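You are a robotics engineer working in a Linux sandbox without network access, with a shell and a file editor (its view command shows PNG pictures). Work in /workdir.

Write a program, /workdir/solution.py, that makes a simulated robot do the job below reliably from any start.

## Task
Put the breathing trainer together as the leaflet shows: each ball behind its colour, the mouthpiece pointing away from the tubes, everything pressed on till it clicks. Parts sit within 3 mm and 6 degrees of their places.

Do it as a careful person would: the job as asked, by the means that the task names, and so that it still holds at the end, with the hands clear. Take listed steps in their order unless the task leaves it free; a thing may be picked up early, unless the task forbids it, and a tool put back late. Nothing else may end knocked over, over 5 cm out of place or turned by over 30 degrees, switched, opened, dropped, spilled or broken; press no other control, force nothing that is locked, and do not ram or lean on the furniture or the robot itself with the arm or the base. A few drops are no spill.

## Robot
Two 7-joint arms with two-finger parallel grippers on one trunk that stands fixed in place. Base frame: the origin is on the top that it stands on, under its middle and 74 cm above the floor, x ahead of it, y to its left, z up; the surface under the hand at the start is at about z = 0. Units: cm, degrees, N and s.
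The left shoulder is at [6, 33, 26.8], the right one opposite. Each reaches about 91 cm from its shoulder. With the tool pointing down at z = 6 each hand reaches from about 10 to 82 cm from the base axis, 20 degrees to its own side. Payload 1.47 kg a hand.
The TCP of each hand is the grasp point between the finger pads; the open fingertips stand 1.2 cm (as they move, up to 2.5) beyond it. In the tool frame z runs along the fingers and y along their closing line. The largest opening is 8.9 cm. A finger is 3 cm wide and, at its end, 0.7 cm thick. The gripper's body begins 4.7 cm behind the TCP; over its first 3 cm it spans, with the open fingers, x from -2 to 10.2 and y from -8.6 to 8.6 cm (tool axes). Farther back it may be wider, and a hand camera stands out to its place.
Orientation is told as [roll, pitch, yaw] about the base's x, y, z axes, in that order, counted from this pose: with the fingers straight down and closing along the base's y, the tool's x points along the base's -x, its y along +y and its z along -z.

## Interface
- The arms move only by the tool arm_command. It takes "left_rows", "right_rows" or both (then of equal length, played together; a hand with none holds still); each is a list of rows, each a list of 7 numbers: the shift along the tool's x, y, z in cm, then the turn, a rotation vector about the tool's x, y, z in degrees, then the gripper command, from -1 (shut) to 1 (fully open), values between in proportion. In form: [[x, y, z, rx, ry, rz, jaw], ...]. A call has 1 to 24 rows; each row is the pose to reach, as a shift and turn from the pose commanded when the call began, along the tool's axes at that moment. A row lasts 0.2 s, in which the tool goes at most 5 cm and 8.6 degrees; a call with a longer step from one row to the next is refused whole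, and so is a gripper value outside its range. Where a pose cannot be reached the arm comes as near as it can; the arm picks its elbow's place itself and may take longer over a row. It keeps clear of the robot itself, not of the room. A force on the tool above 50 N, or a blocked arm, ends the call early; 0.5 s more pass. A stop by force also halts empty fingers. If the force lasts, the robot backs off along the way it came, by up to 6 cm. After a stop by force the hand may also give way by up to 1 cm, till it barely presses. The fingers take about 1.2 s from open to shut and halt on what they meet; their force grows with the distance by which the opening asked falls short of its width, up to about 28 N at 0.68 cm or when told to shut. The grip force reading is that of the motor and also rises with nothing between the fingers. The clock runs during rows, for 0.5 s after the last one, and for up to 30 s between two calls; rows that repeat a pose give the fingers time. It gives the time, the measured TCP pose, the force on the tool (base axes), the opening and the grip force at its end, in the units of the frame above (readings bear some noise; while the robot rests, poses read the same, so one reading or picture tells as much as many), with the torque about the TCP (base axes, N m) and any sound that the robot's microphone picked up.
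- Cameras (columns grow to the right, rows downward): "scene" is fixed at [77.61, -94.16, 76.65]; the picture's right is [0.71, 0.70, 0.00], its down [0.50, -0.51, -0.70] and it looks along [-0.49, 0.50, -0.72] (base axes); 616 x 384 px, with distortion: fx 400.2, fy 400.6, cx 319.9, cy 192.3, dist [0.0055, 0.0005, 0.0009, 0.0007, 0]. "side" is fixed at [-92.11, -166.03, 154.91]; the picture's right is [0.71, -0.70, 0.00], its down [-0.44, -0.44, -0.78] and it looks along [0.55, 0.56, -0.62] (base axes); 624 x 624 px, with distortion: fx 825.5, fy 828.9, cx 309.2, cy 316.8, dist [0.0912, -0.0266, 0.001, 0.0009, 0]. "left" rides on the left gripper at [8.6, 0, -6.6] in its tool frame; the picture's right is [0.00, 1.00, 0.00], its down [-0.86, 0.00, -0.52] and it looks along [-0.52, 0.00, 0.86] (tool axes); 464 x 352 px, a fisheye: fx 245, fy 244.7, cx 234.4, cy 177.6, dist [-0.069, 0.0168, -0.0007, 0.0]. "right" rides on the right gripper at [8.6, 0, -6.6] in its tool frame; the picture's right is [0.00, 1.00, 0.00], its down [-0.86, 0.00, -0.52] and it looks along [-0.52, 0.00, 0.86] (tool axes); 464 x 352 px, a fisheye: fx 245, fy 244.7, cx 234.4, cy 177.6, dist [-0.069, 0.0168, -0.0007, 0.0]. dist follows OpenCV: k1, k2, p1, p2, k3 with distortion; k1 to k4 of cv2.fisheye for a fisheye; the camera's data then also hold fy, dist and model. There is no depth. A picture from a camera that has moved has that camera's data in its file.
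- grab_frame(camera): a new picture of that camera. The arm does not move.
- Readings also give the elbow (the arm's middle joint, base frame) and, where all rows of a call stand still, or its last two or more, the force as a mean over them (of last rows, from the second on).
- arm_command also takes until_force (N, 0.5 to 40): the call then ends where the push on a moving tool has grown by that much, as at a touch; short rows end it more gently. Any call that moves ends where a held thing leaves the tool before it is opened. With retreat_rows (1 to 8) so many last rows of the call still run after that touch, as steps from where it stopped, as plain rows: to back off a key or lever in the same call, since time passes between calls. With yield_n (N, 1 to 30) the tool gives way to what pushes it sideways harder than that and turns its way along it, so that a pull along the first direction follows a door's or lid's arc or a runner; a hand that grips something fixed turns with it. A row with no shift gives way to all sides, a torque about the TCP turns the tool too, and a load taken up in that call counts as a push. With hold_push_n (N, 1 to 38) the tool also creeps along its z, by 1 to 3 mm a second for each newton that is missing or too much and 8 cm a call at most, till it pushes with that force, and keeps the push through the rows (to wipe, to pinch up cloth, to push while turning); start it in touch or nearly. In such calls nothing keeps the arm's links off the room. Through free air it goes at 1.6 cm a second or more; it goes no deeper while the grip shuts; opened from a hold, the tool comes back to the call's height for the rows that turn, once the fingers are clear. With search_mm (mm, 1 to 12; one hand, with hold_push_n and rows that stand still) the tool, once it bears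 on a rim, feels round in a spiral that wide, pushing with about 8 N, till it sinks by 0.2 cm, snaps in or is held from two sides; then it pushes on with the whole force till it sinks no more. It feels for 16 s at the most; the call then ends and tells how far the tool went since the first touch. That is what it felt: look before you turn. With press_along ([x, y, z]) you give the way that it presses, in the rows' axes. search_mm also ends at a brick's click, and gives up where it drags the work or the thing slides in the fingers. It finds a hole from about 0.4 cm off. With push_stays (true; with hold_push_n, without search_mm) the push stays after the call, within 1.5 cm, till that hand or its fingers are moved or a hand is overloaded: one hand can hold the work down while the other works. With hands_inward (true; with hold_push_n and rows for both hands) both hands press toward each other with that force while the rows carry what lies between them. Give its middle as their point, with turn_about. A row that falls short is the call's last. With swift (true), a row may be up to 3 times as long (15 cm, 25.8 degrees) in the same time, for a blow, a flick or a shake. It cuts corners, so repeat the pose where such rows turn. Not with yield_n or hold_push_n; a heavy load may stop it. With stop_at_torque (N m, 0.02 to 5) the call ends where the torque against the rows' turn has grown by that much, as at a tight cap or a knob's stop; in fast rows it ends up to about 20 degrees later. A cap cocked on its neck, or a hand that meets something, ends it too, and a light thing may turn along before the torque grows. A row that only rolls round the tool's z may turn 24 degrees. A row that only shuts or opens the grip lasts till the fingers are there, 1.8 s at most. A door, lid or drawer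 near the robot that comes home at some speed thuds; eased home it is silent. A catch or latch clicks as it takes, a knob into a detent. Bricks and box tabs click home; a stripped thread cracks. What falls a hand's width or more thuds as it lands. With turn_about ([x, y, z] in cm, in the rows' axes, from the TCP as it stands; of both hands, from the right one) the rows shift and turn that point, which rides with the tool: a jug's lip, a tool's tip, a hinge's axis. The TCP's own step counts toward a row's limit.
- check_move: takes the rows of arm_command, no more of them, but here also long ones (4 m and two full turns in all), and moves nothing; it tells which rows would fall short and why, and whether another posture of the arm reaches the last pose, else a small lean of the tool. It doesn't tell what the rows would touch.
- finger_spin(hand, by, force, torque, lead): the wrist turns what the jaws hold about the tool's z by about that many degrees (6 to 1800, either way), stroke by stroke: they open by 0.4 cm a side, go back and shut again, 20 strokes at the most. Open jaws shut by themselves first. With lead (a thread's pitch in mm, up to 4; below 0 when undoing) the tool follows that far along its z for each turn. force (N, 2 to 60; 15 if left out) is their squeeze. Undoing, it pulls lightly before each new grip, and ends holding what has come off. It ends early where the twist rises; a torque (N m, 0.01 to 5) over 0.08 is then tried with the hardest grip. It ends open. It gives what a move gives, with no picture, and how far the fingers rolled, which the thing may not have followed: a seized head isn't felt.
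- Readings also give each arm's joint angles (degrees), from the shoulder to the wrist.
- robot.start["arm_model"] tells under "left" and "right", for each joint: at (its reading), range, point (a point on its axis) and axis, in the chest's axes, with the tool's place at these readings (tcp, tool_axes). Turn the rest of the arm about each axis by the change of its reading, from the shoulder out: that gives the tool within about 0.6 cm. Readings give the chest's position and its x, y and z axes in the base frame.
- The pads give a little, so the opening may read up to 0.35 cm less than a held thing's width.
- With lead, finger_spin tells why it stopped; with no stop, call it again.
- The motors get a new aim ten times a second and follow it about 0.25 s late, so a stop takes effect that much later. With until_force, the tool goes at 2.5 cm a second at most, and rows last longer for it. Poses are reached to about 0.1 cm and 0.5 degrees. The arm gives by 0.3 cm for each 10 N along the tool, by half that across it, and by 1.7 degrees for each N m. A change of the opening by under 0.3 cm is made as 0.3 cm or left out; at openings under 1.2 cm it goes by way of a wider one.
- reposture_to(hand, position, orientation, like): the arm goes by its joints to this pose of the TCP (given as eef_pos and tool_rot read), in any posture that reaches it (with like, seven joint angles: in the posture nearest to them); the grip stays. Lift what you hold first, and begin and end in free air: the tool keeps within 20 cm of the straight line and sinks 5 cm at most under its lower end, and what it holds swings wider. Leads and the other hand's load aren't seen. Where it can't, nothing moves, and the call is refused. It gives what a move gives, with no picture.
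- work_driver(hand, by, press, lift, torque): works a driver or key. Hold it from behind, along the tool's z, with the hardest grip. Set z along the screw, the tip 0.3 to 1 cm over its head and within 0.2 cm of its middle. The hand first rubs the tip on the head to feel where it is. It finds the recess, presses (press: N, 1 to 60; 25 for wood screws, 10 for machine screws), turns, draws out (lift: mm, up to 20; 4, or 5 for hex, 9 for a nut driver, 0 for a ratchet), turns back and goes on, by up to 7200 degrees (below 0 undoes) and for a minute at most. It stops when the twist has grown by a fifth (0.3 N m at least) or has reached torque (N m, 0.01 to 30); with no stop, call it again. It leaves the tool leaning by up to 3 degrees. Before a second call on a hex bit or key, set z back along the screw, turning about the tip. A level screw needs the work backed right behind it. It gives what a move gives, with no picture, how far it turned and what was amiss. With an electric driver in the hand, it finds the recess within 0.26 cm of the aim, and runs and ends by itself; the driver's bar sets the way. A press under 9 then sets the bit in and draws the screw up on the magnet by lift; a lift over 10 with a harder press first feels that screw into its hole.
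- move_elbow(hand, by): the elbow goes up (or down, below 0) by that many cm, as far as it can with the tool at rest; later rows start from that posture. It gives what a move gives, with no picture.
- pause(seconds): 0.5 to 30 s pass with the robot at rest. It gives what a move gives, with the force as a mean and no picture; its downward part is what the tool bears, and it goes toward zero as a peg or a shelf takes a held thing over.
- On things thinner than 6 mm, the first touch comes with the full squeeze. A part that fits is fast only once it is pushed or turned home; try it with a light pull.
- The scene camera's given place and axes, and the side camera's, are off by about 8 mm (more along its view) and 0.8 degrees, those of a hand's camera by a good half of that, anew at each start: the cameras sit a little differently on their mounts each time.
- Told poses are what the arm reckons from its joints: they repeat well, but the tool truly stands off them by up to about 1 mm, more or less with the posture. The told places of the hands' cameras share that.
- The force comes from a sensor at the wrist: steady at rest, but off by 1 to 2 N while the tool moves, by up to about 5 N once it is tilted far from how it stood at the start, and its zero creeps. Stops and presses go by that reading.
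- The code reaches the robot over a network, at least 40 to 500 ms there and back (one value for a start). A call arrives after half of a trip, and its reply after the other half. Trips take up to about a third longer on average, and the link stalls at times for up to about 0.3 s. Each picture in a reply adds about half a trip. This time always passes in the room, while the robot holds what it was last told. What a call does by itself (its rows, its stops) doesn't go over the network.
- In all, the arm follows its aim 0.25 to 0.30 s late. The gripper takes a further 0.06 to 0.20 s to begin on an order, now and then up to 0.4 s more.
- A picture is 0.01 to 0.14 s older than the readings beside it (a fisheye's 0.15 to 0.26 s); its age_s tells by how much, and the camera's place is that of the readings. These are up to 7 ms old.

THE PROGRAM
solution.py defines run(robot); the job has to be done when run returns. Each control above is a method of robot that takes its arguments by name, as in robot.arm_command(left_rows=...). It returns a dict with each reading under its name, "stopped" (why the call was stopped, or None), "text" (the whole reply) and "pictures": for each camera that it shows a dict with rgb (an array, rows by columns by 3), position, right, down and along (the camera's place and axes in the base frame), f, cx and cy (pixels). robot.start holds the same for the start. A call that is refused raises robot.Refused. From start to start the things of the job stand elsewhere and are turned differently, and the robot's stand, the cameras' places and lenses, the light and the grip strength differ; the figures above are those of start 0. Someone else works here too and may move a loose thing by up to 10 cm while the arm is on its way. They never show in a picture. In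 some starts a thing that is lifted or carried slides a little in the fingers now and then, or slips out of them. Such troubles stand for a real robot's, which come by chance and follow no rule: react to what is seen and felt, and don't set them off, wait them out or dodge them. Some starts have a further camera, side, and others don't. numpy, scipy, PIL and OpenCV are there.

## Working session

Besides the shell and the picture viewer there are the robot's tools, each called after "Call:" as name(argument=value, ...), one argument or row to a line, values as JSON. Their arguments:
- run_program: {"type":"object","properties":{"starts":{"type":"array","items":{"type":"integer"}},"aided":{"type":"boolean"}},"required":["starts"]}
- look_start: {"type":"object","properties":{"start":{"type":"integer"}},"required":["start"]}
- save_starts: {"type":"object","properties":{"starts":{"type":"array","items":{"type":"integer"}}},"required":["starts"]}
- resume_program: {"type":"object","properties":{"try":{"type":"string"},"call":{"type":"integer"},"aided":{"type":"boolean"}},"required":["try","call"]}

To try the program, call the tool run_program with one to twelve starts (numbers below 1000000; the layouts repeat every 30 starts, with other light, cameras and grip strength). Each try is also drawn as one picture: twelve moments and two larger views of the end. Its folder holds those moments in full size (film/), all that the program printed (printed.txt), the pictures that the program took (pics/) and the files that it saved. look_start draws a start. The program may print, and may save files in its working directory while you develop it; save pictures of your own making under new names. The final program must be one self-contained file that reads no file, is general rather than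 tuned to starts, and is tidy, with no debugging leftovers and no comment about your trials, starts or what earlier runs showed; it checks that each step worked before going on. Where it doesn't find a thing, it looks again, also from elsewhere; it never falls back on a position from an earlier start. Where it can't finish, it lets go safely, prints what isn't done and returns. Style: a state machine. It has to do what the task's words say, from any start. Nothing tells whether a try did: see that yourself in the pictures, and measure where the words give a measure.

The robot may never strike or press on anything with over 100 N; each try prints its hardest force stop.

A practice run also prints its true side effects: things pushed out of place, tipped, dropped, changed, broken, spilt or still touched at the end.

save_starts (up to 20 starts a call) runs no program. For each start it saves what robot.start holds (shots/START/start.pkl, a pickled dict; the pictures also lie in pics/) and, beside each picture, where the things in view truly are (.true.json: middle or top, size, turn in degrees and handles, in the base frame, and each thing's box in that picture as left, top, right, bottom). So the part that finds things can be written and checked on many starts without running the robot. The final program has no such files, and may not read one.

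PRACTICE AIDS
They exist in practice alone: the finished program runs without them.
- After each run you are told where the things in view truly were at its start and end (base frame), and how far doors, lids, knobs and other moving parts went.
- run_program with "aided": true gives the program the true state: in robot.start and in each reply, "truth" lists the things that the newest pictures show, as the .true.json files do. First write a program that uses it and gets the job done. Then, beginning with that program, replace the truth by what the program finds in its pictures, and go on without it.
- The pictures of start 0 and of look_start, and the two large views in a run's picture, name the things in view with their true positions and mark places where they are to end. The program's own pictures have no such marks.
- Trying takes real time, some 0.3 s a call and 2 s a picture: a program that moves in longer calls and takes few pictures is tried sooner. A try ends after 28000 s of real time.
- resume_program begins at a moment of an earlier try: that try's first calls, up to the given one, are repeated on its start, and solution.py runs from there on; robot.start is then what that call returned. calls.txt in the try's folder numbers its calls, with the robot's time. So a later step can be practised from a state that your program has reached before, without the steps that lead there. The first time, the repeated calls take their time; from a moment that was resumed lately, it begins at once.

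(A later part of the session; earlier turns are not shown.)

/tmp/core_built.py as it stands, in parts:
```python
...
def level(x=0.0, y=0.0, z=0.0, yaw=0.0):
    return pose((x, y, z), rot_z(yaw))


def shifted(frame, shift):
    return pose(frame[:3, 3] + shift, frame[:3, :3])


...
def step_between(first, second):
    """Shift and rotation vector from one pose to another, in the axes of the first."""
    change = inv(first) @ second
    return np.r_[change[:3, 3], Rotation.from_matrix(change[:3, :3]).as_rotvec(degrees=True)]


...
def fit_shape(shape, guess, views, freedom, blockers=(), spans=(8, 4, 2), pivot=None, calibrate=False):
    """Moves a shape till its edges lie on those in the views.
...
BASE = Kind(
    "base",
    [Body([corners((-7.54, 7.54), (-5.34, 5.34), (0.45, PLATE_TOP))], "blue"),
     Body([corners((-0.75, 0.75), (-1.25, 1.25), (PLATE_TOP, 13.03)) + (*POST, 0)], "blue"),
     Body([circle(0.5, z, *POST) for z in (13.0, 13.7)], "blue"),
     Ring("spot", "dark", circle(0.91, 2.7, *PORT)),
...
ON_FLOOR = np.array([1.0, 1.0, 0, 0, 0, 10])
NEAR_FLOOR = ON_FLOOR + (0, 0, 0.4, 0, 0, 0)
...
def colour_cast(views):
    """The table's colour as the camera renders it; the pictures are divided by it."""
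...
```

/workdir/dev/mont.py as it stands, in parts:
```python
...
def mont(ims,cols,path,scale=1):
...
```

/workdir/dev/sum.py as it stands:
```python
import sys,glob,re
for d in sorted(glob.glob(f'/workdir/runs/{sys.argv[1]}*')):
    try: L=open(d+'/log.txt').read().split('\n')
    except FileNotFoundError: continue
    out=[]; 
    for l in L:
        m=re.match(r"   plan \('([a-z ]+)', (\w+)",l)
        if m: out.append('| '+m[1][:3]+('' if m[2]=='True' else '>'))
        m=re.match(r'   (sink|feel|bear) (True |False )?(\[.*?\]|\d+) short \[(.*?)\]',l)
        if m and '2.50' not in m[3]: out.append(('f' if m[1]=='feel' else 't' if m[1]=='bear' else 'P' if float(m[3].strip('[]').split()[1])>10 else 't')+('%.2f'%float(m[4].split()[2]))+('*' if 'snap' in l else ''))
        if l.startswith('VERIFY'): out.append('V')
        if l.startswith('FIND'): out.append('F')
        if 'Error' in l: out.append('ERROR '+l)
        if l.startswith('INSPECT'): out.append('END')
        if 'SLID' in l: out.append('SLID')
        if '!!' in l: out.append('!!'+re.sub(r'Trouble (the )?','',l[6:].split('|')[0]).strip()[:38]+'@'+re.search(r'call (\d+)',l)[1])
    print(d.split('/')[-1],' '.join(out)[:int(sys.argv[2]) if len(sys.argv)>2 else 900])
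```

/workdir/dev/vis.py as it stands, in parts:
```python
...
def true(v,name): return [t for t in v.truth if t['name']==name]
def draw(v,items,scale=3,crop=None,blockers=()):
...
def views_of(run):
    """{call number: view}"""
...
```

```bash
cd /workdir && python3 dev/sum.py 025 900; echo; head -60 runs/025_start109/log.txt | cut -c1-220
```

```text
025_start101 F | tub t0.10 P-0.01* | tub t0.09 P0.05* | tub t0.09 P0.02* | red | yel | gre | cov t0.62 f0.05* F | fil t0.12 P0.02* | mou> V | mou> | mou t0.92 t0.90 t0.97 t0.86 t0.81 t0.57 SLID P0.56 P-0.42 SLID !!mouthpiece did not go home@380 | mou !!mouthpiece is not where it was@398 F | mou !!mouthpiece is not where it was@439 F !!mouthpiece is nowhere to be seen@562 F !!mouthpiece is nowhere to be seen@684
025_start102 F | tub t0.10 P-0.02* | tub t0.58 t0.10 P-0.00* | tub t0.09 P0.03* | red | yel | gre | cov t0.15 P0.05* F | fil t0.20 P0.09* | mou t0.51 P0.02* END
025_start103 F | tub t0.08 P-0.02* | tub t0.13 P0.04* | tub t0.11 P-0.04* | red | yel | gre | cov SLID t0.13 P0.06* F | fil t0.14 P0.04* | mou> V | mou> | mou t0.57 P0.04* END
025_start104 F | tub t0.09 P0.05* | tub t0.11 P0.01* | tub t0.13 P0.05* | red | yel | gre | cov t0.16 P0.04* | fil t0.15 P0.03* | mou> V | mou> | mou t0.54 SLID P0.42 P-0.48* END
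025_start105 F | tub t0.12 P-0.03* | tub t0.11 P-0.02* | tub t0.12 P-0.01* | red | yel | gre | cov t0.17 P0.07* F | fil t0.14 P0.03* | mou> V !!mouthpiece is not where it was@289 F | mou> V !!mouthpiece is not where it was@329 F !!mouthpiece is nowhere to be seen@422 F | mou> V !!mouthpiece is not where it was@444 F | mou> V | mou> | mou t0.57 SLID P-0.06* END
025_start106 F | tub t0.10 P-0.02* | tub t0.12 P-0.02* | tub t0.11 P-0.02* | red | yel SLID | gre | cov !!cover is not where it was@225 F | cov t0.15 P0.06* F | fil t0.17 P0.07* | mou t0.58 P0.07* END
025_start107 F | tub t0.05 P-0.08* | tub t0.08 P-0.04* | tub t0.12 P0.03* | red V | yel | gre | cov !!part slipped out of the fingers@239 F | cov t0.14 P0.05* F | fil t0.17 | mou !!part slipped out of the fingers@356 F | mou> V | mou> | mou !!mouthpiece is not where it was@432 F !!mouthpiece is nowhere to be seen@563 F | mou> V | mou> !!fingers closed to 2.5 cm, not 4.6@612 | mou> !!mouthpiece is not where it was@618 F | mou> V !!mouthpiece is not where it was@664 F !!mouthpiece is nowhere to be seen@796
025_start108 F | tub t0.10 P-0.04* | tub t0.11 P0.03* | tub t0.13 P0.00* | red | yel | gre | cov SLID t0.19 P0.07* F | fil t0.17 P0.05* | mou SLID t0.55 P0.02* END
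025_start109 !!base is not where it was@29 F !!base is not where it was@65 F !!base is nowhere to be seen@183 F !!base is not where it was@222 F !!base is not where it was@261 F !!base is nowhere to be seen@378
025_start110 F | tub t0.09 P0.06* | tub t0.10 P0.01* | tub t0.71 t0.13 P0.01* | red | yel | gre | cov t0.46 f0.02* | fil t0.16 P0.06* | mou t0.78 t0.56 SLID P0.06* END

PREPARE call 0 t 0.0 cpu 0
SURVEY call 5 t 11.1 cpu 0
   leaflet [48.75 -39.00 0.00] True
   spot base 6 views [0.75 0.73 0.18 0.13 0.12]  ['err [0.99 0.31 -0.05] dyaw -0.4']
CHOOSE call 23 t None cpu 3
STUDY_BASE call 23 t None cpu 3
   !! Trouble the base is not where it was | call 29 tool [23.62 -38.15 21.19] gap 8.9 None None
RECOVER call 29 t None cpu 3
CHOOSE call 29 t None cpu 3
FIND call 29 t None cpu 3
   spot base 2 views [0.28 0.12 0.11 0.09 0.08]  []
   spot base 2 views [0.49 0.46 0.12 0.10 0.09]  []
   spot base 6 views [0.75 0.71 0.26 0.21 0.17]  ['err [0.98 0.34 -0.05] dyaw -0.4']
CHOOSE call 59 t None cpu 6
STUDY_BASE call 59 t None cpu 6
   !! Trouble the base is not where it was | call 65 tool [23.66 -38.18 21.20] gap 8.9 None None
RECOVER call 65 t None cpu 6
CHOOSE call 65 t None cpu 6
FIND call 65 t None cpu 6
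   spot base 2 views [0.27 0.14 0.12 0.08 0.07]  []
   spot base 2 views [0.49 0.42 0.12 0.10 0.09]  []
   spot base 6 views [0.74 0.71 0.20 0.14 0.14]  []
   spot base 1 views [0.97 0.94 0.22 0.19 0.16]  []
   spot base 1 views [0.99 0.80 0.17 0.16 0.15]  []
   spot base 1 views [0.17 0.13 0.13 0.10 0.04]  []
   spot base 1 views [0.13 0.11 0.10 0.08 0.07]  []
   spot base 1 views [0.21 0.14 0.11 0.04 0.04]  []
   spot base 1 views [0.00 0.00 0.00 0.00 0.00]  []
   spot base 1 views [0.09 0.07 0.07 0.06 0.05]  []
   spot base 1 views [0.00 0.00 0.00 -0.00]  []
   spot base 1 views []  []
   spot base 1 views [0.11 0.10 0.10 0.09 0.07]  []
   spot base 1 views [0.00 0.00 0.00 0.00 -0.00]  []
   spot base 1 views [0.01 0.00 0.00 0.00 0.00]  []
   spot base 1 views [0.16 0.13 0.13 0.13 0.07]  []
   spot base 1 views [0.11 0.06 0.06 0.04 0.04]  []
   spot base 1 views [0.02 0.00 0.00 0.00 0.00]  []
   spot base 1 views [0.03 0.03 0.03 0.02 0.02]  []
   spot base 1 views [0.00 0.00 0.00 0.00 -0.00]  []
   spot base 1 views [0.07 0.05 0.05 0.04 0.04]  []
   spot base 1 views [0.33 0.26 0.23 0.17 0.16]  []
   spot base 1 views [0.15 0.14 0.13 0.10 0.09]  []
   spot base 1 views [0.00 0.00 0.00 0.00 0.00]  []
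   spot base 1 views [0.00 0.00 0.00 0.00 0.00]  []
   spot base 1 views [0.02 0.01 0.00 0.00 0.00]  []
   spot base 1 views [0.11 0.08 0.08 0.07 0.06]  []
   !! Trouble the base is nowhere to be seen | call 183 tool [50.17 9.67 20.48] gap 8.9 None None
RECOVER call 183 t None cpu 16
CHOOSE call 183 t None cpu 16
FIND call 183 t None cpu 16
   spot base 2 views [0.30 0.12 0.10 0.09 0.08]  []
   spot base 2 views [0.48 0.47 0.11 0.10 0.10]  []
   spot base 6 views [0.75 0.74 0.22 0.14 0.13]  ['err [1.00 0.31 -0.05] dyaw -0.5']
CHOOSE call 213 t None cpu 19
STUDY_BASE call 213 t None cpu 19
   !! Trouble the base is not where it was | call 222 tool [23.08 -40.47 21.21] gap 8.9 None None
RECOVER call 222 t None cpu 19
CHOOSE call 222 t None cpu 19
FIND call 222 t None cpu 19
   spot base 2 views [0.28 0.12 0.11 0.08 0.07]  []
```

```bash
cd /workdir && cat dev/core.py dev/vis.py dev/replay.py dev/mont.py; ls dev
```

```text
import sys; sys.path.insert(0,'/workdir/dev')
import build
open('/tmp/core_built.py','w').write(build.source())
exec(compile(build.source(),'/tmp/core_built.py','exec'))
np.set_printoptions(precision=2,suppress=True,linewidth=160)
from core import *
import pickle,glob
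from mont import mont
def load(run,calib=True):
    L=pickle.load(open(f'/workdir/runs/{run}/log.pkl','rb'))
    for e in L:
        if 'tool' not in e: e['tool']=pose(e['p'],e['R'])
    lens=Lens.__new__(Lens); lens.mount=CAMERA.copy(); lens.offset=np.eye(4)
    V=[View(e['pic'],lens,e['gap']) for e in L]
    for v,e in zip(V,L): v.tag=e['tag']; v.truth=e['truth']; v.gap=e['gap']
    px=np.vstack([v.picture['rgb'][v.usable>0][::20] for v in V])+1.
    c=px/px.mean(1,keepdims=True); lens.cast=np.median(c,0)
    for k in range(3): lens.cast=np.median(c[norm(c-lens.cast,axis=1)<.06],0)
    return V,lens
def true(v,name): return [t for t in v.truth if t['name']==name]
def draw(v,items,scale=3,crop=None,blockers=()):
    im=(v.picture['rgb']/v.lens.cast).clip(0,255).astype(np.uint8); im=cv2.resize(im,None,fx=scale,fy=scale,interpolation=cv2.INTER_CUBIC); P=[]
    for shape,F in items:
        for piece in shape:
            if not piece.channel: continue
            pts,px,n=edge_samples(piece,shape,F,v,list(blockers))
            if not len(px): continue
            o=edge_offsets(v,piece,px,n,3); P.append(px)
            for u,d in zip(px,o): cv2.circle(im,tuple(((u+.5)*scale-.5).round().astype(int)),1,(0,255,0) if abs(d)<1 else (255,0,255) if d==d else (255,0,0),-1)
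    if crop and P:
        P=np.vstack(P); c=((P.min(0)+P.max(0))/2*scale).astype(int); x=np.clip(c[0]-crop//2,0,im.shape[1]-crop); y=np.clip(c[1]-crop//2,0,im.shape[0]-crop); im=im[y:y+crop,x:x+crop]
    return im
def yaw(F): return bearing(F[:3,0])
FLAT=(1,1,0,0,0,10)
from scipy.spatial import cKDTree
def outline(piece,F,v):
    a,b,o=piece.edges(apply(inv(F),v.camera[:3,3]))
    if not len(a): return None
    n=np.maximum(2,(norm(b-a,axis=1)/.15).astype(int)); i=np.repeat(np.arange(len(a)),n); t=np.concatenate([(np.arange(k)+.5)/k for k in n])
    P=a[i]+(b-a)[i]*t[:,None]; h,ah,ou=v.pixels(apply(F,[P,P+.01*unit((b-a)[i]),P+.01*o[i]]))
    N=unit((ah-h)[:,::-1]*(1,-1)); N*=np.where(((ou-h)*N).sum(1)<0,-1,1)[:,None]
    return h,N
def tune(fn,p,free,groups,iters=4,spans=(6,4,3,2),sig=.3,bias=False):
    if bias:
        f0=fn; free=list(free)+[len(p)]; p=list(p)+[0.]
        def fn(p):
            S=f0(p[:-1])
            for s in S: s.bias=p[-1]*isinstance(s,Body)
            return S
    """groups: dicts with views,pose,freedom,calib,(pivot),(blockers)"""
    p=np.array(p,float); p0=p.copy()
    for it in range(iters):
        S=fn(p); M=[]; span=spans[min(it,len(spans)-1)]
        for g in groups:
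            m=[]
            for v in g['views']:
                for k,piece in enumerate(S):
                    if not piece.channel: continue
                    pts,px,n=edge_samples(piece,S,g['pose'],v,g.get('blockers',[]))
                    if len(px):
                        o=edge_offsets(v,piece,px,n,span); ok=o==o
                        if ok.any(): m.append((v,k,(px+n*o[:,None])[ok]))
            M.append(m)
        def moved(g,d):
            pv=g.get('pivot',pose(g['pose'][:3,3])); return pv@small_move(d[:6])@inv(pv)@g['pose']
        def res(S,g,m,d):
            lens=g['views'][0].lens; o=lens.offset; lens.offset=o@small_move(d[6:]); F=moved(g,d); r=[]
            for v,k,u in m:
                h,N=outline(S[k],F,v); j=cKDTree(h).query(u)[1]; r.append(((h[j]-u)*N[j]).sum(1)+getattr(S[k],'bias',0))
            lens.offset=o; return np.concatenate(r)
        z=np.zeros(12); nf=len(free); H=np.zeros((nf+12*len(groups),)*2); b=np.zeros(len(H)); R=[]
        SS=[fn(p+.02*np.eye(len(p))[k]*(20 if abs(p[k])>11.9 and k==5 else 1)) for k in free]; sc=np.array([(20 if abs(p[k])>11.9 and k==5 else 1) for k in free])
        for gi,(g,m) in enumerate(zip(groups,M)):
            r=res(S,g,m,z); R.append(r); sp=np.r_[g['freedom'],np.ones(6)*.4*g.get('calib',0)]
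            J=[(res(s,g,m,z)-r)/.02 for s in SS]+[(res(S,g,m,.02*np.eye(12)[k])-r)/.02 if sp[k] else 0*r for k in range(12)]
            J=np.array(J).T; w=1/(1+(4*r/span)**2); ix=np.r_[np.arange(nf),nf+12*gi+np.arange(12)]
            H[np.ix_(ix,ix)]+=J.T*w@J; b[ix]+=J.T*w@r; H[ix[nf:],ix[nf:]]+=1/np.maximum(sp,1e-3)**2
        H[np.arange(nf),np.arange(nf)]+=1/sig**2
        d=-np.linalg.solve(H,b); p[free]+=d[:nf]*sc
        for gi,g in enumerate(groups):
            x=d[nf+12*gi:nf+12*gi+12]; g['pose']=moved(g,x); l=g['views'][0].lens; l.offset=l.offset@small_move(x[6:])
        R=np.concatenate(R)
        if it==iters-1: print(it,len(R),'med|r| %.3f'%np.median(abs(R)),p)
    return p
def calls(run):
    f=open(f'/workdir/runs/{run}/calls.pkl','rb'); C=[]
    while True:
        try: C.append(pickle.load(f))
        except EOFError: return C
def views_of(run):
    """{call number: view}"""
    C=calls(run); lens=Lens(C[0]); txt=open(f'/workdir/runs/{run}/log.txt').read()
    m=re.search(r'lens \[(.*?)\] \[(.*?)\]',txt)
    if m: lens.offset=small_move(np.array(m[1].split(),float)); lens.cast=np.array(m[2].split(),float)
    V={}; gap=8.9
    for n,c in enumerate(C[1:],1):
        if isinstance(c[2],str): continue
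        gap=c[2].get('right_finger_gap',gap)
        if c[0]=='grab_frame':
            v=V[n]=View(c[2]['pictures']['right'],lens,gap); v.truth=c[2].get('truth'); v.gap=gap; v.n=n; v.run=run
    return V
from vis import *
from truthscene import true_thing
KN={'tube':'clear tube','cover':'trainer cover','filter':'air filter','base':'trainer base'}
def episodes(run):
    """(kind name, [pick views], [held views]) from a log"""
    V=views_of(run); txt=open(f'/workdir/runs/{run}/log.txt').read().split('\n'); out=[]; cur=None
    for i,l in enumerate(txt):
        m=re.match(r"   plan \('([a-z ]+)'",l)
        if m: name=m[1]
        m=re.match(r'PICK call (\d+)',l)
        if m: n0=int(m[1])
        if l.startswith('   hold0'):
            ns=[n for n in V if n>n0][:3]; cur=(name,[V[n] for n in ns[:2]],[V[ns[2]]]); out.append(cur)
        m=re.match(r'   hold .* n (\d+)$',l)
        if m: cur[2].append(V[int(m[1])])
    return out
def near_true(v,name):
    T=true(v,KN.get(name,name))
    return min(T,key=lambda t:norm(apply(inv(v.tool),t['centre'])-(0,0,4))) if T else None
def true_blockers(v,but):
    out=[]
    for t in v.truth:
        th=t is not but and true_thing(t)
        if th and th.kind is not TRAY: out+=bodies_at(th.pose,th.kind.shape)
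    return out
def common(run):
    E=np.array([m.split() for m in re.findall(r'track base True .* err \[(.*?)\]',open(f'/workdir/runs/{run}/log.txt').read())],float)
    return np.median(E,0)
import pickle,numpy as np,cv2,sys
def mont(ims,cols,path,scale=1):
    ims=[cv2.resize(i,None,fx=scale,fy=scale,interpolation=cv2.INTER_CUBIC) for i in ims]
    h=max(i.shape[0] for i in ims); w=max(i.shape[1] for i in ims)
    rows=(len(ims)+cols-1)//cols
    W=np.zeros((rows*h,cols*w,3),np.uint8)
    for k,i in enumerate(ims):
        if i.ndim==2: i=np.dstack([i]*3)
        W[k//cols*h:k//cols*h+i.shape[0],k%cols*w:k%cols*w+i.shape[1]]=i
    cv2.imwrite(path,W[...,::-1])
ba0.py
build.py
core.py
ed.py
explib.py
hook_collect.py
hook_log.py
hook_search.py
ik0.py
k.py
kin0.py
mont.py
offsets.pkl
rect0.py
replay.py
shapes.py
slides.py
sum.py
t.py
t2.py
t_find.py
t_map.py
t_plan.py
trial_aided.py
truthscene.py
vis.py
```

```bash
cd /workdir/dev && cat truthscene.py && cat > t.py <<'E'
from replay import *
V=views_of('025_start109'); ns=sorted(V); print(ns[:12])
V[ns[0]].lens.cast=colour_cast([V[n] for n in ns[:6]])
t=true(V[ns[6]],'trainer base')[0]; F=level(*t['centre'][:2],0,t['yaw'])
ims=[]
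for n in ns[6:10]:
    v=V[n]
    for fr in (NEAR_FLOOR,(1,1,1,1,1,10),(1,1,2,2,2,10)):
        f=fit_shape(BASE.shape,shifted(F,(1,.3,0)),[v],np.array(fr),spans=(12,8,4,2)); print(n,f.score,f.seen,step_between(F,f.pose))
    f=fit_shape(BASE.shape,shifted(F,(1,.3,0)),[v],NEAR_FLOOR,spans=(12,8,4,2))
    ims.append(draw(v,[(BASE.shape,f.pose)],scale=2))
mont(ims,2,'/tmp/a.png')
f=fit_shape(BASE.shape,shifted(F,(1,.3,0)),[V[n] for n in ns[6:10]],ON_FLOOR,spans=(12,8,4,3,2),calibrate=True); print(f.score,step_between(F,f.pose),step_between(np.eye(4),v.lens.offset))
E
python3 t.py; grep -h "lens" ../runs/02[0-5]*/log.txt | cut -c1-110
```

```text
from core import *
import json,glob
def truth_of(s):
    T={}
    for f in glob.glob(f'/workdir/shots/{s}/pics/*.true.json'):
        d=json.load(open(f)); d=d if isinstance(d,list) else d.get('things',d)
        for t in d:
            if 'size' in t: T[(t['name'],round(t['centre'][0]),round(t['centre'][1]))]=t
    return list(T.values())
def true_thing(t):
    n=t['name']; c=np.array(t['centre'],float); y=t.get('yaw',0)
    if n=='trainer base': return Thing(BASE,level(c[0],c[1],c[2]-6.85,y))
    if n=='peg drainer': return Thing(TRAY,level(c[0],c[1],0,y))
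    if n=='clear tube': return Thing(TUBE,level(c[0],c[1],c[2]-5.75))
    if 'ball' in n: return Thing(BALLS[n.split()[0]],level(*c))
    if n=='trainer cover': return Thing(COVER,level(c[0],c[1],c[2]-.9,y))
    if n=='air filter': return Thing(FILTER,level(c[0],c[1],c[2]-1.92))
    if n=='mouthpiece':
        if t['tilt']>45: return Thing(MOUTHPIECE,level(c[0],c[1],0,y+171)@MOUTHPIECE.rests[1].pose)
        return Thing(MOUTHPIECE,level(*c,y)@pose((0,1.05,-1.55)))
def scene_of(s):
    sc=Scene(); T=truth_of(s); sc.leaflet=None
    for t in T:
        th=true_thing(t)
        if th: sc.loose.append(th)
        if t['name']=='leaflet':
            sheet=level(*t['centre'][:2],0,t['yaw']+90)@level(-10.3)@pose(turn=rot_y(LEAFLET_TILT))
            sc.leaflet=put(sheet,[box(12,LEAFLET_WIDTH+42,0,LEAFLET_LENGTH,6,20)])[0]
    return sc
[8, 11, 14, 17, 20, 23, 26, 29, 32, 35, 38, 41]
26 0.9014810791892346 214 [-0.77 -0.58 -0.16  0.    0.   -0.4 ]
26 0.8648863807492199 215 [-0.79 -0.59 -0.17 -0.49  0.92 -0.52]
26 0.8687427672663609 215 [-0.79 -0.59 -0.17 -0.55  1.1  -0.52]
29 0.0960951944404842 205 [-0.12 -0.38 -1.5   0.    0.    2.58]
29 0.5656795591548092 211 [ 0.43 -0.91 -0.21 -0.8  -0.39 -0.66]
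29 0.3515868036464733 210 [ 0.39 -0.93 -0.14 -1.47 -6.52 -1.54]
32 0.9112308143281133 182 [-0.2   0.88 -0.22  0.    0.   -0.61]
32 0.9871877913087211 183 [-0.21  0.9  -0.23  0.95  0.39 -0.57]
32 0.9873247519943883 184 [-0.21  0.9  -0.23  0.98  0.43 -0.56]
35 0.9824002132974233 210 [-0.84 -0.42 -0.14  0.    0.   -0.54]
35 0.87995092416523 214 [-0.86 -0.43 -0.17 -0.24  1.01 -0.61]
35 0.87995092416523 214 [-0.86 -0.43 -0.17 -0.28  1.19 -0.61]
0.9654837383814198 [ 0.04 -0.04  0.    0.    0.   -0.5 ] [ 0.24  0.46  0.2  -0.78  0.3   0.03]
   lens [0.24 -0.05 -0.89 -0.45 0.41 0.21] [1.06 1.00 0.93] err [-0.09 0.02 -0.05] dyaw -0.3 ['red ball', 'yel
   lens [0.24 -0.04 0.65 -0.22 0.01 0.10] [1.01 1.00 0.98] err [0.08 -0.11 -0.05] dyaw 0.3 ['red ball', 'yello
   lens [0.05 -0.03 0.17 -0.02 0.43 -0.22] [1.05 1.00 0.95] err [0.02 -0.00 -0.05] dyaw 0.4 ['red ball', 'yell
   lens [0.27 0.19 0.10 -0.25 0.42 0.03] [1.03 1.02 0.95] err [0.12 -0.00 -0.05] dyaw -0.0 ['red ball', 'yello
   lens [0.07 0.31 -0.36 -0.30 0.20 -0.17] [1.04 1.00 0.96] err [0.10 0.16 -0.05] dyaw 0.2 ['red ball', 'yello
   lens [-0.16 0.42 0.38 0.03 0.16 -0.17] [1.05 1.01 0.95] err [-0.08 -0.07 -0.05] dyaw -0.4 ['red ball', 'yel
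   lens [-0.04 0.29 -0.17 0.29 0.26 0.22] [1.03 1.00 0.97] err [0.02 0.07 -0.05] dyaw -0.3 ['red ball', 'yello
   lens [0.55 0.12 -0.09 0.00 -0.41 -0.21] [1.05 1.01 0.94] err [-0.01 0.04 -0.05] dyaw -0.3 ['red ball', 'yel
   lens [-0.20 -0.19 -0.22 -0.34 0.18 0.02] [1.00 1.01 0.98] err [0.13 -0.06 -0.05] dyaw 0.0 ['red ball', 'yel
   lens [0.06 -0.41 -0.38 0.53 0.39 0.70] [1.02 1.02 0.96] err [0.11 -0.06 -0.05] dyaw 0.2 ['red ball', 'yello
   lens [-0.03 0.04 0.13 -0.45 -0.21 -0.01] [1.06 1.00 0.94] err [0.02 -0.08 -0.05] dyaw -0.1 ['red ball', 'ye
   lens [0.02 0.40 0.26 -0.64 -0.24 -0.13] [1.06 1.02 0.91] err [0.11 0.11 -0.05] dyaw -0.4 ['red ball', 'yell
   lens [-0.02 0.29 -0.59 -0.17 -0.06 0.08] [1.03 1.01 0.96] err [-0.05 -0.03 -0.05] dyaw -0.1 ['red ball', 'y
   lens [0.04 0.29 0.17 -0.21 0.42 0.24] [1.08 1.01 0.91] err [-0.09 0.08 -0.05] dyaw 0.1 ['red ball', 'yellow
   lens [-0.13 -0.60 -0.29 -0.52 0.29 -0.26] [1.07 1.02 0.91] err [-0.09 -0.01 -0.05] dyaw 0.6 ['red ball', 'y
   lens [-0.19 0.12 0.15 0.25 0.05 0.06] [1.05 1.02 0.93] err [0.04 -0.01 -0.05] dyaw 0.3 ['red ball', 'yellow
   lens [0.17 -0.44 0.97 -0.03 0.38 -0.16] [1.01 1.02 0.97] err [0.01 -0.11 -0.05] dyaw 0.5 ['red ball', 'yell
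```

View /tmp/a.png

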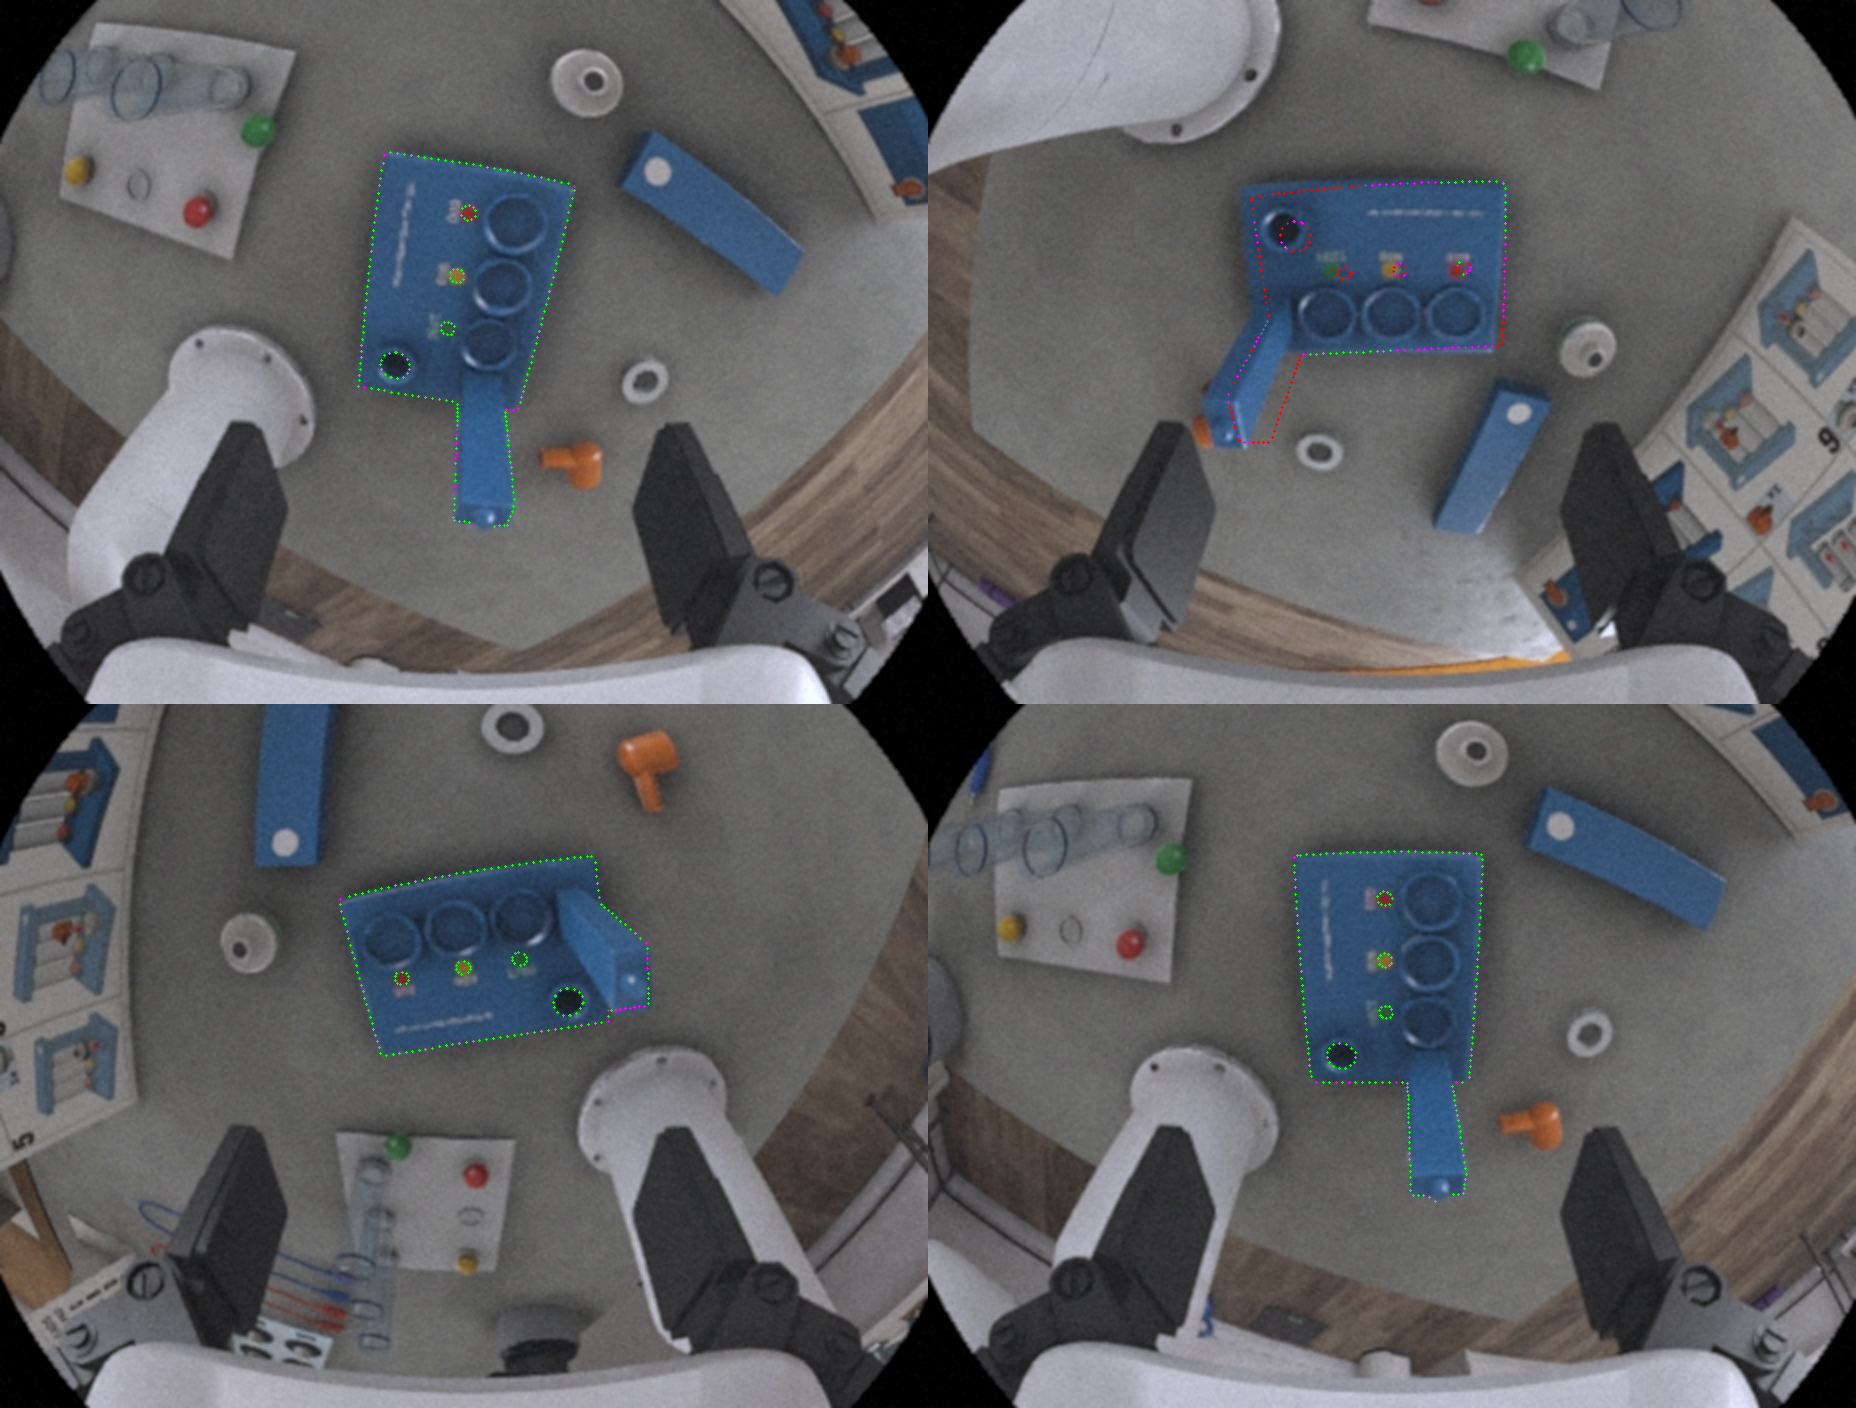

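```bash
cd /workdir && awk '/^PICK/{n++} n>=9' runs/025_start101/log.txt | grep -v "^CHOOSE\|^RECOVER" | head -120 | cut -c1-230
```

```text
PICK call 291 t None cpu 32
   track mouthpiece True 1.00/51 err [0.09 -0.17 0.05] tilt 94.0/94
   track mouthpiece True 0.90/91 0.93/142 0.92/142 err [0.08 -0.15 0.05] tilt 94.0/94
   closed 4.52 28.2 [-0.8, 0.8, -0.8]
   hold0 0.92/81 0.86 bias [0.03 -0.03 0.01 0.61 0.31 -0.55] err [0.03 -0.03 -0.08] tilt 93.9/96
CARRY call 305 t 462.9 cpu 32
   hold same 0.86 err [-0.00 -0.10 -0.03] tilt 93.8/95 n 307
SET_DOWN call 309 t 469.3 cpu 32
   hold same 0.82 err [0.18 0.04 -0.11] dyaw 0.1 tilt 0.1/2 n 311
   hold same 0.81 err [0.08 0.05 -0.15] dyaw 0.1 tilt 0.1/2 n 314
   plan ('mouthpiece', True, 'lean 0>0 cost 1.6', '[18.00 -60.00 0.00]', '[31.45 -49.89 4.40]')
PICK call 318 t 485.5 cpu 32
   track mouthpiece True 0.79/61 err [0.16 -0.07 -0.05] dyaw 0.1 tilt 0.0/0
   track mouthpiece True 0.83/108 0.79/173 0.79/169 err [0.09 -0.09 -0.05] dyaw -0.2 tilt 0.0/0
   closed 2.47 28.0 [-0.4, 0.7, -0.1]
   hold0 0.83/108 0.83 bias [0.01 -0.01 -0.08 -0.19 -0.99 1.03] err [-0.01 -0.05 0.08] dyaw 0.9 tilt 0.0/0
CARRY call 332 t 507.9 cpu 32
   hold same 0.87 err [-0.06 -0.05 -0.06] dyaw 0.9 tilt 0.0/0 n 334
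ALIGN call 335 t 510.8 cpu 32
   hold same 0.83 err [0.11 -0.07 0.00] dyaw 1.3 tilt 0.3/0 n 337
   track base True 0.99/114 0.99/115 err [0.11 -0.13 -0.05] dyaw -0.1
   hold same 0.80 err [0.07 -0.04 0.01] dyaw 1.8 tilt 0.3/0 n 340
   track base True 0.98/113 0.97/228 0.96/228 err [0.08 -0.14 -0.05] dyaw 0.0
FEEL call 340 t None cpu 33
   bear 0 short [0.02 -0.01 0.92] cop [-0.11 -0.23] F [-3.0, 2.3, 6.1]  n 343
   bear 0 short [-0.08 -0.00 0.90] cop [0.74 0.11] F [-4.0, 4.2, 6.6]  n 347
   bear 0 short [0.14 -0.12 0.97] cop [-1.29 -0.00] F [-2.9, 2.2, 7.1]  n 351
   bear 0 short [-0.04 -0.23 0.86] cop [-1.12 1.05] F [-3.3, 1.9, 6.8]  n 358
   bear 0 short [0.01 -0.18 0.81] cop [-0.33 1.08] F [-3.7, 2.0, 7.2]  n 365
   bear 0 short [-0.09 -0.03 0.57] cop [-0.14 -0.81] F [-2.9, 2.5, 6.5]  n 372
SQUARE_UP call 372 t 554.1 cpu 33
   hold (36, 0.15) 0.47/103 saw [-0.02 -0.00 0.18 0.01 0.40 -0.08] SLID [0.13 -0.00 0.05 -0.21 -11.03 -0.17] gap 2.47 err [0.14 -0.07 0.06] dyaw 1.0 tilt 11.1/12 n 376
   track base True 0.99/114 0.98/115 err [0.05 -0.17 -0.05] dyaw 0.3
   off_seat [-0.08 0.14 0.56 11.23 0.07 -0.31]
PRESS_ON call 376 t None cpu 34
   sink True [0.72 17.00] short [-0.05 0.12 0.56] F [-1.3, 0.3, 1.2] [] n 377
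   sink True [0.72 23.80] short [-0.05 -0.05 -0.42] F [-0.2, -1.8, 0.9] [] n 378
   hold (36, 0.2) 0.23/120 saw [0.09 -0.00 -0.05 -0.16 0.57 1.00] SLID [-0.26 0.01 -0.85 -0.11 -5.94 0.05] gap 2.47 err [-0.05 -0.09 0.16] dyaw 1.0 tilt 17.0/16 n 380
   track base True 0.99/107 0.98/107 err [0.08 -0.10 -0.05] dyaw 0.3
   off_seat [-0.09 0.38 0.47 17.07 0.14 -0.38]
   !! Trouble the mouthpiece did not go home | call 380 tool [31.45 -50.19 7.01] gap 2.47 None None
CARRY call 381 t 570.2 cpu 35
   hold same 0.79 err [-0.11 -0.07 0.19] dyaw 1.0 tilt 17.2/16 n 383
SET_DOWN call 384 t 573.1 cpu 35
   hold same 0.75 err [-0.19 -0.05 0.22] dyaw 1.2 tilt 16.8/15 n 386
   hold same 0.76 err [-0.16 -0.05 0.14] dyaw 1.2 tilt 16.9/15 n 389
   plan ('mouthpiece', True, 'lean 22>5 cost 3.1', '[18.52 -59.68 0.84]', '[31.56 -49.96 4.40]')
PICK call 393 t 590.3 cpu 35
   track mouthpiece False 0.17/71 err [0.97 0.48 0.72] tilt 16.9/41
   !! Trouble the mouthpiece is not where it was | call 398 tool [17.65 -60.20 19.18] gap 4.07 None None
FIND call 398 t None cpu 35
   spot mouthpiece 2 views [0.99 0.99 0.37 0.31 0.28]  []
   spot mouthpiece 2 views [0.97 0.97 0.31 0.30 0.30]  []
   spot mouthpiece 6 views [0.99 0.99 0.96 0.96 0.34]  []
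   spot mouthpiece 1 views [0.99 0.98 0.53 0.42 0.37]  ['err [0.51 0.04 0.25] tilt 0.0/41']
   plan ('mouthpiece', True, 'lean 11>11 cost 2.7', '[17.71 -60.31 0.00]', '[31.56 -49.96 4.40]')
PICK call 432 t None cpu 41
   track mouthpiece True 0.58/50 err [0.58 0.14 0.25] tilt 0.0/41
   track mouthpiece False 0.24/86 err [0.58 0.14 0.25] tilt 0.0/41
   !! Trouble the mouthpiece is not where it was | call 439 tool [17.56 -60.46 6.74] gap 4.07 None None
FIND call 440 t 658.6 cpu 41
   spot mouthpiece 2 views [1.00 1.00 0.33 0.33 0.27]  []
   spot mouthpiece 2 views [0.99 0.98 0.40 0.39 0.25]  []
   spot mouthpiece 6 views [0.98 0.98 0.94 0.94 0.39]  []
   spot mouthpiece 1 views [0.99 0.98 0.45 0.37 0.31]  []
   spot mouthpiece 1 views [0.41 0.33 0.31]  []
   spot mouthpiece 1 views [0.40 0.13 0.09 0.08 0.07]  []
   spot mouthpiece 1 views [0.98 0.98 0.10 0.09 0.07]  []
   spot mouthpiece 1 views [0.27 0.24 0.08 0.06 0.05]  []
   spot mouthpiece 1 views [0.00 0.00 0.00]  []
   spot mouthpiece 1 views [0.95 0.95 0.94 0.07 0.00]  []
   spot mouthpiece 1 views [0.12 0.10 0.07 0.06 0.06]  []
   spot mouthpiece 1 views [1.00 1.00 0.67 0.10 0.07]  []
   spot mouthpiece 1 views [0.08 0.07 0.07 0.06 0.04]  []
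   spot mouthpiece 1 views [0.14 0.10 0.09 0.06 0.05]  []
   spot mouthpiece 1 views [0.15 0.07 0.05 0.05 0.05]  []
   spot mouthpiece 1 views [0.14 0.10 0.09 0.08 0.07]  []
   spot mouthpiece 1 views [1.00 0.00 0.00 0.00 0.00]  []
   spot mouthpiece 1 views [0.08 0.05 0.02 0.00 0.00]  []
   spot mouthpiece 1 views [0.70 0.07 0.06 0.00 0.00]  []
   spot mouthpiece 1 views [0.05 0.04 0.02 0.02 0.00]  []
   spot mouthpiece 1 views [0.03 0.03 0.02 0.00 0.00]  []
   spot mouthpiece 1 views [0.02 0.00 0.00 0.00 0.00]  []
   spot mouthpiece 1 views [0.14 0.10 0.09 0.06 0.06]  []
   spot mouthpiece 1 views [0.00 0.00 0.00 0.00 0.00]  []
   spot mouthpiece 1 views [0.23 0.18 0.15 0.12 0.12]  []
   spot mouthpiece 1 views [0.03 0.02 0.00 0.00 0.00]  []
   spot mouthpiece 1 views [0.06 0.06 0.00 0.00 0.00]  []
   spot mouthpiece 1 views [0.27 0.21 0.12 0.11 0.11]  []
   spot mouthpiece 1 views [0.07 0.06 0.05 0.05 0.05]  []
   spot mouthpiece 1 views [0.05 0.02 0.00 0.00 0.00]  []
   !! Trouble the mouthpiece is nowhere to be seen | call 562 tool [50.15 9.70 20.40] gap 4.07 None None
FIND call 562 t None cpu 55
   spot mouthpiece 2 views [0.98 0.98 0.35 0.31 0.23]  []
   spot mouthpiece 2 views [0.98 0.97 0.35 0.34 0.30]  []
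   spot mouthpiece 6 views [0.97 0.97 0.91 0.91 0.34]  []
   spot mouthpiece 1 views [0.99 0.98 0.38 0.32 0.23]  []
   spot mouthpiece 1 views [0.44 0.43 0.31]  []
   spot mouthpiece 1 views [0.31 0.17 0.10 0.08 0.07]  []
   spot mouthpiece 1 views [0.99 0.99 0.09 0.09 0.07]  []
   spot mouthpiece 1 views [0.26 0.12 0.10 0.09 0.09]  []
   spot mouthpiece 1 views [0.00 -0.00]  []
   spot mouthpiece 1 views [0.99 0.99 0.90 0.04 0.00]  []
   spot mouthpiece 1 views [0.15 0.13 0.09 0.08 0.06]  []
   spot mouthpiece 1 views [0.97 0.97 0.66 0.13 0.00]  []
   spot mouthpiece 1 views [0.07 0.06 0.05 0.05 0.04]  []
   spot mouthpiece 1 views [0.10 0.09 0.07 0.04 0.04]  []
   spot mouthpiece 1 views [0.10 0.10 0.05 0.05 0.04]  []
   spot mouthpiece 1 views [0.14 0.14 0.11 0.10 0.09]  []
   spot mouthpiece 1 views [0.99 0.04 0.02 0.00 0.00]  []
   spot mouthpiece 1 views [0.10 0.09 0.06 0.05 0.03]  []
   spot mouthpiece 1 views [0.70 0.07 0.04 0.02 0.00]  []
   spot mouthpiece 1 views [0.10 0.06 0.03 0.03 0.03]  []
   spot mouthpiece 1 views [0.03 0.03 0.00 0.00 0.00]  []
   spot mouthpiece 1 views [0.02 0.00 0.00 0.00 0.00]  []
   spot mouthpiece 1 views [0.18 0.17 0.14 0.11 0.09]  []
   spot mouthpiece 1 views [0.06 0.05 0.00 0.00 0.00]  []
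   spot mouthpiece 1 views [0.20 0.18 0.15 0.14 0.13]  []
   spot mouthpiece 1 views [0.05 0.00 0.00 0.00 0.00]  []
   spot mouthpiece 1 views [0.06 0.06 0.04 0.00 0.00]  []
```

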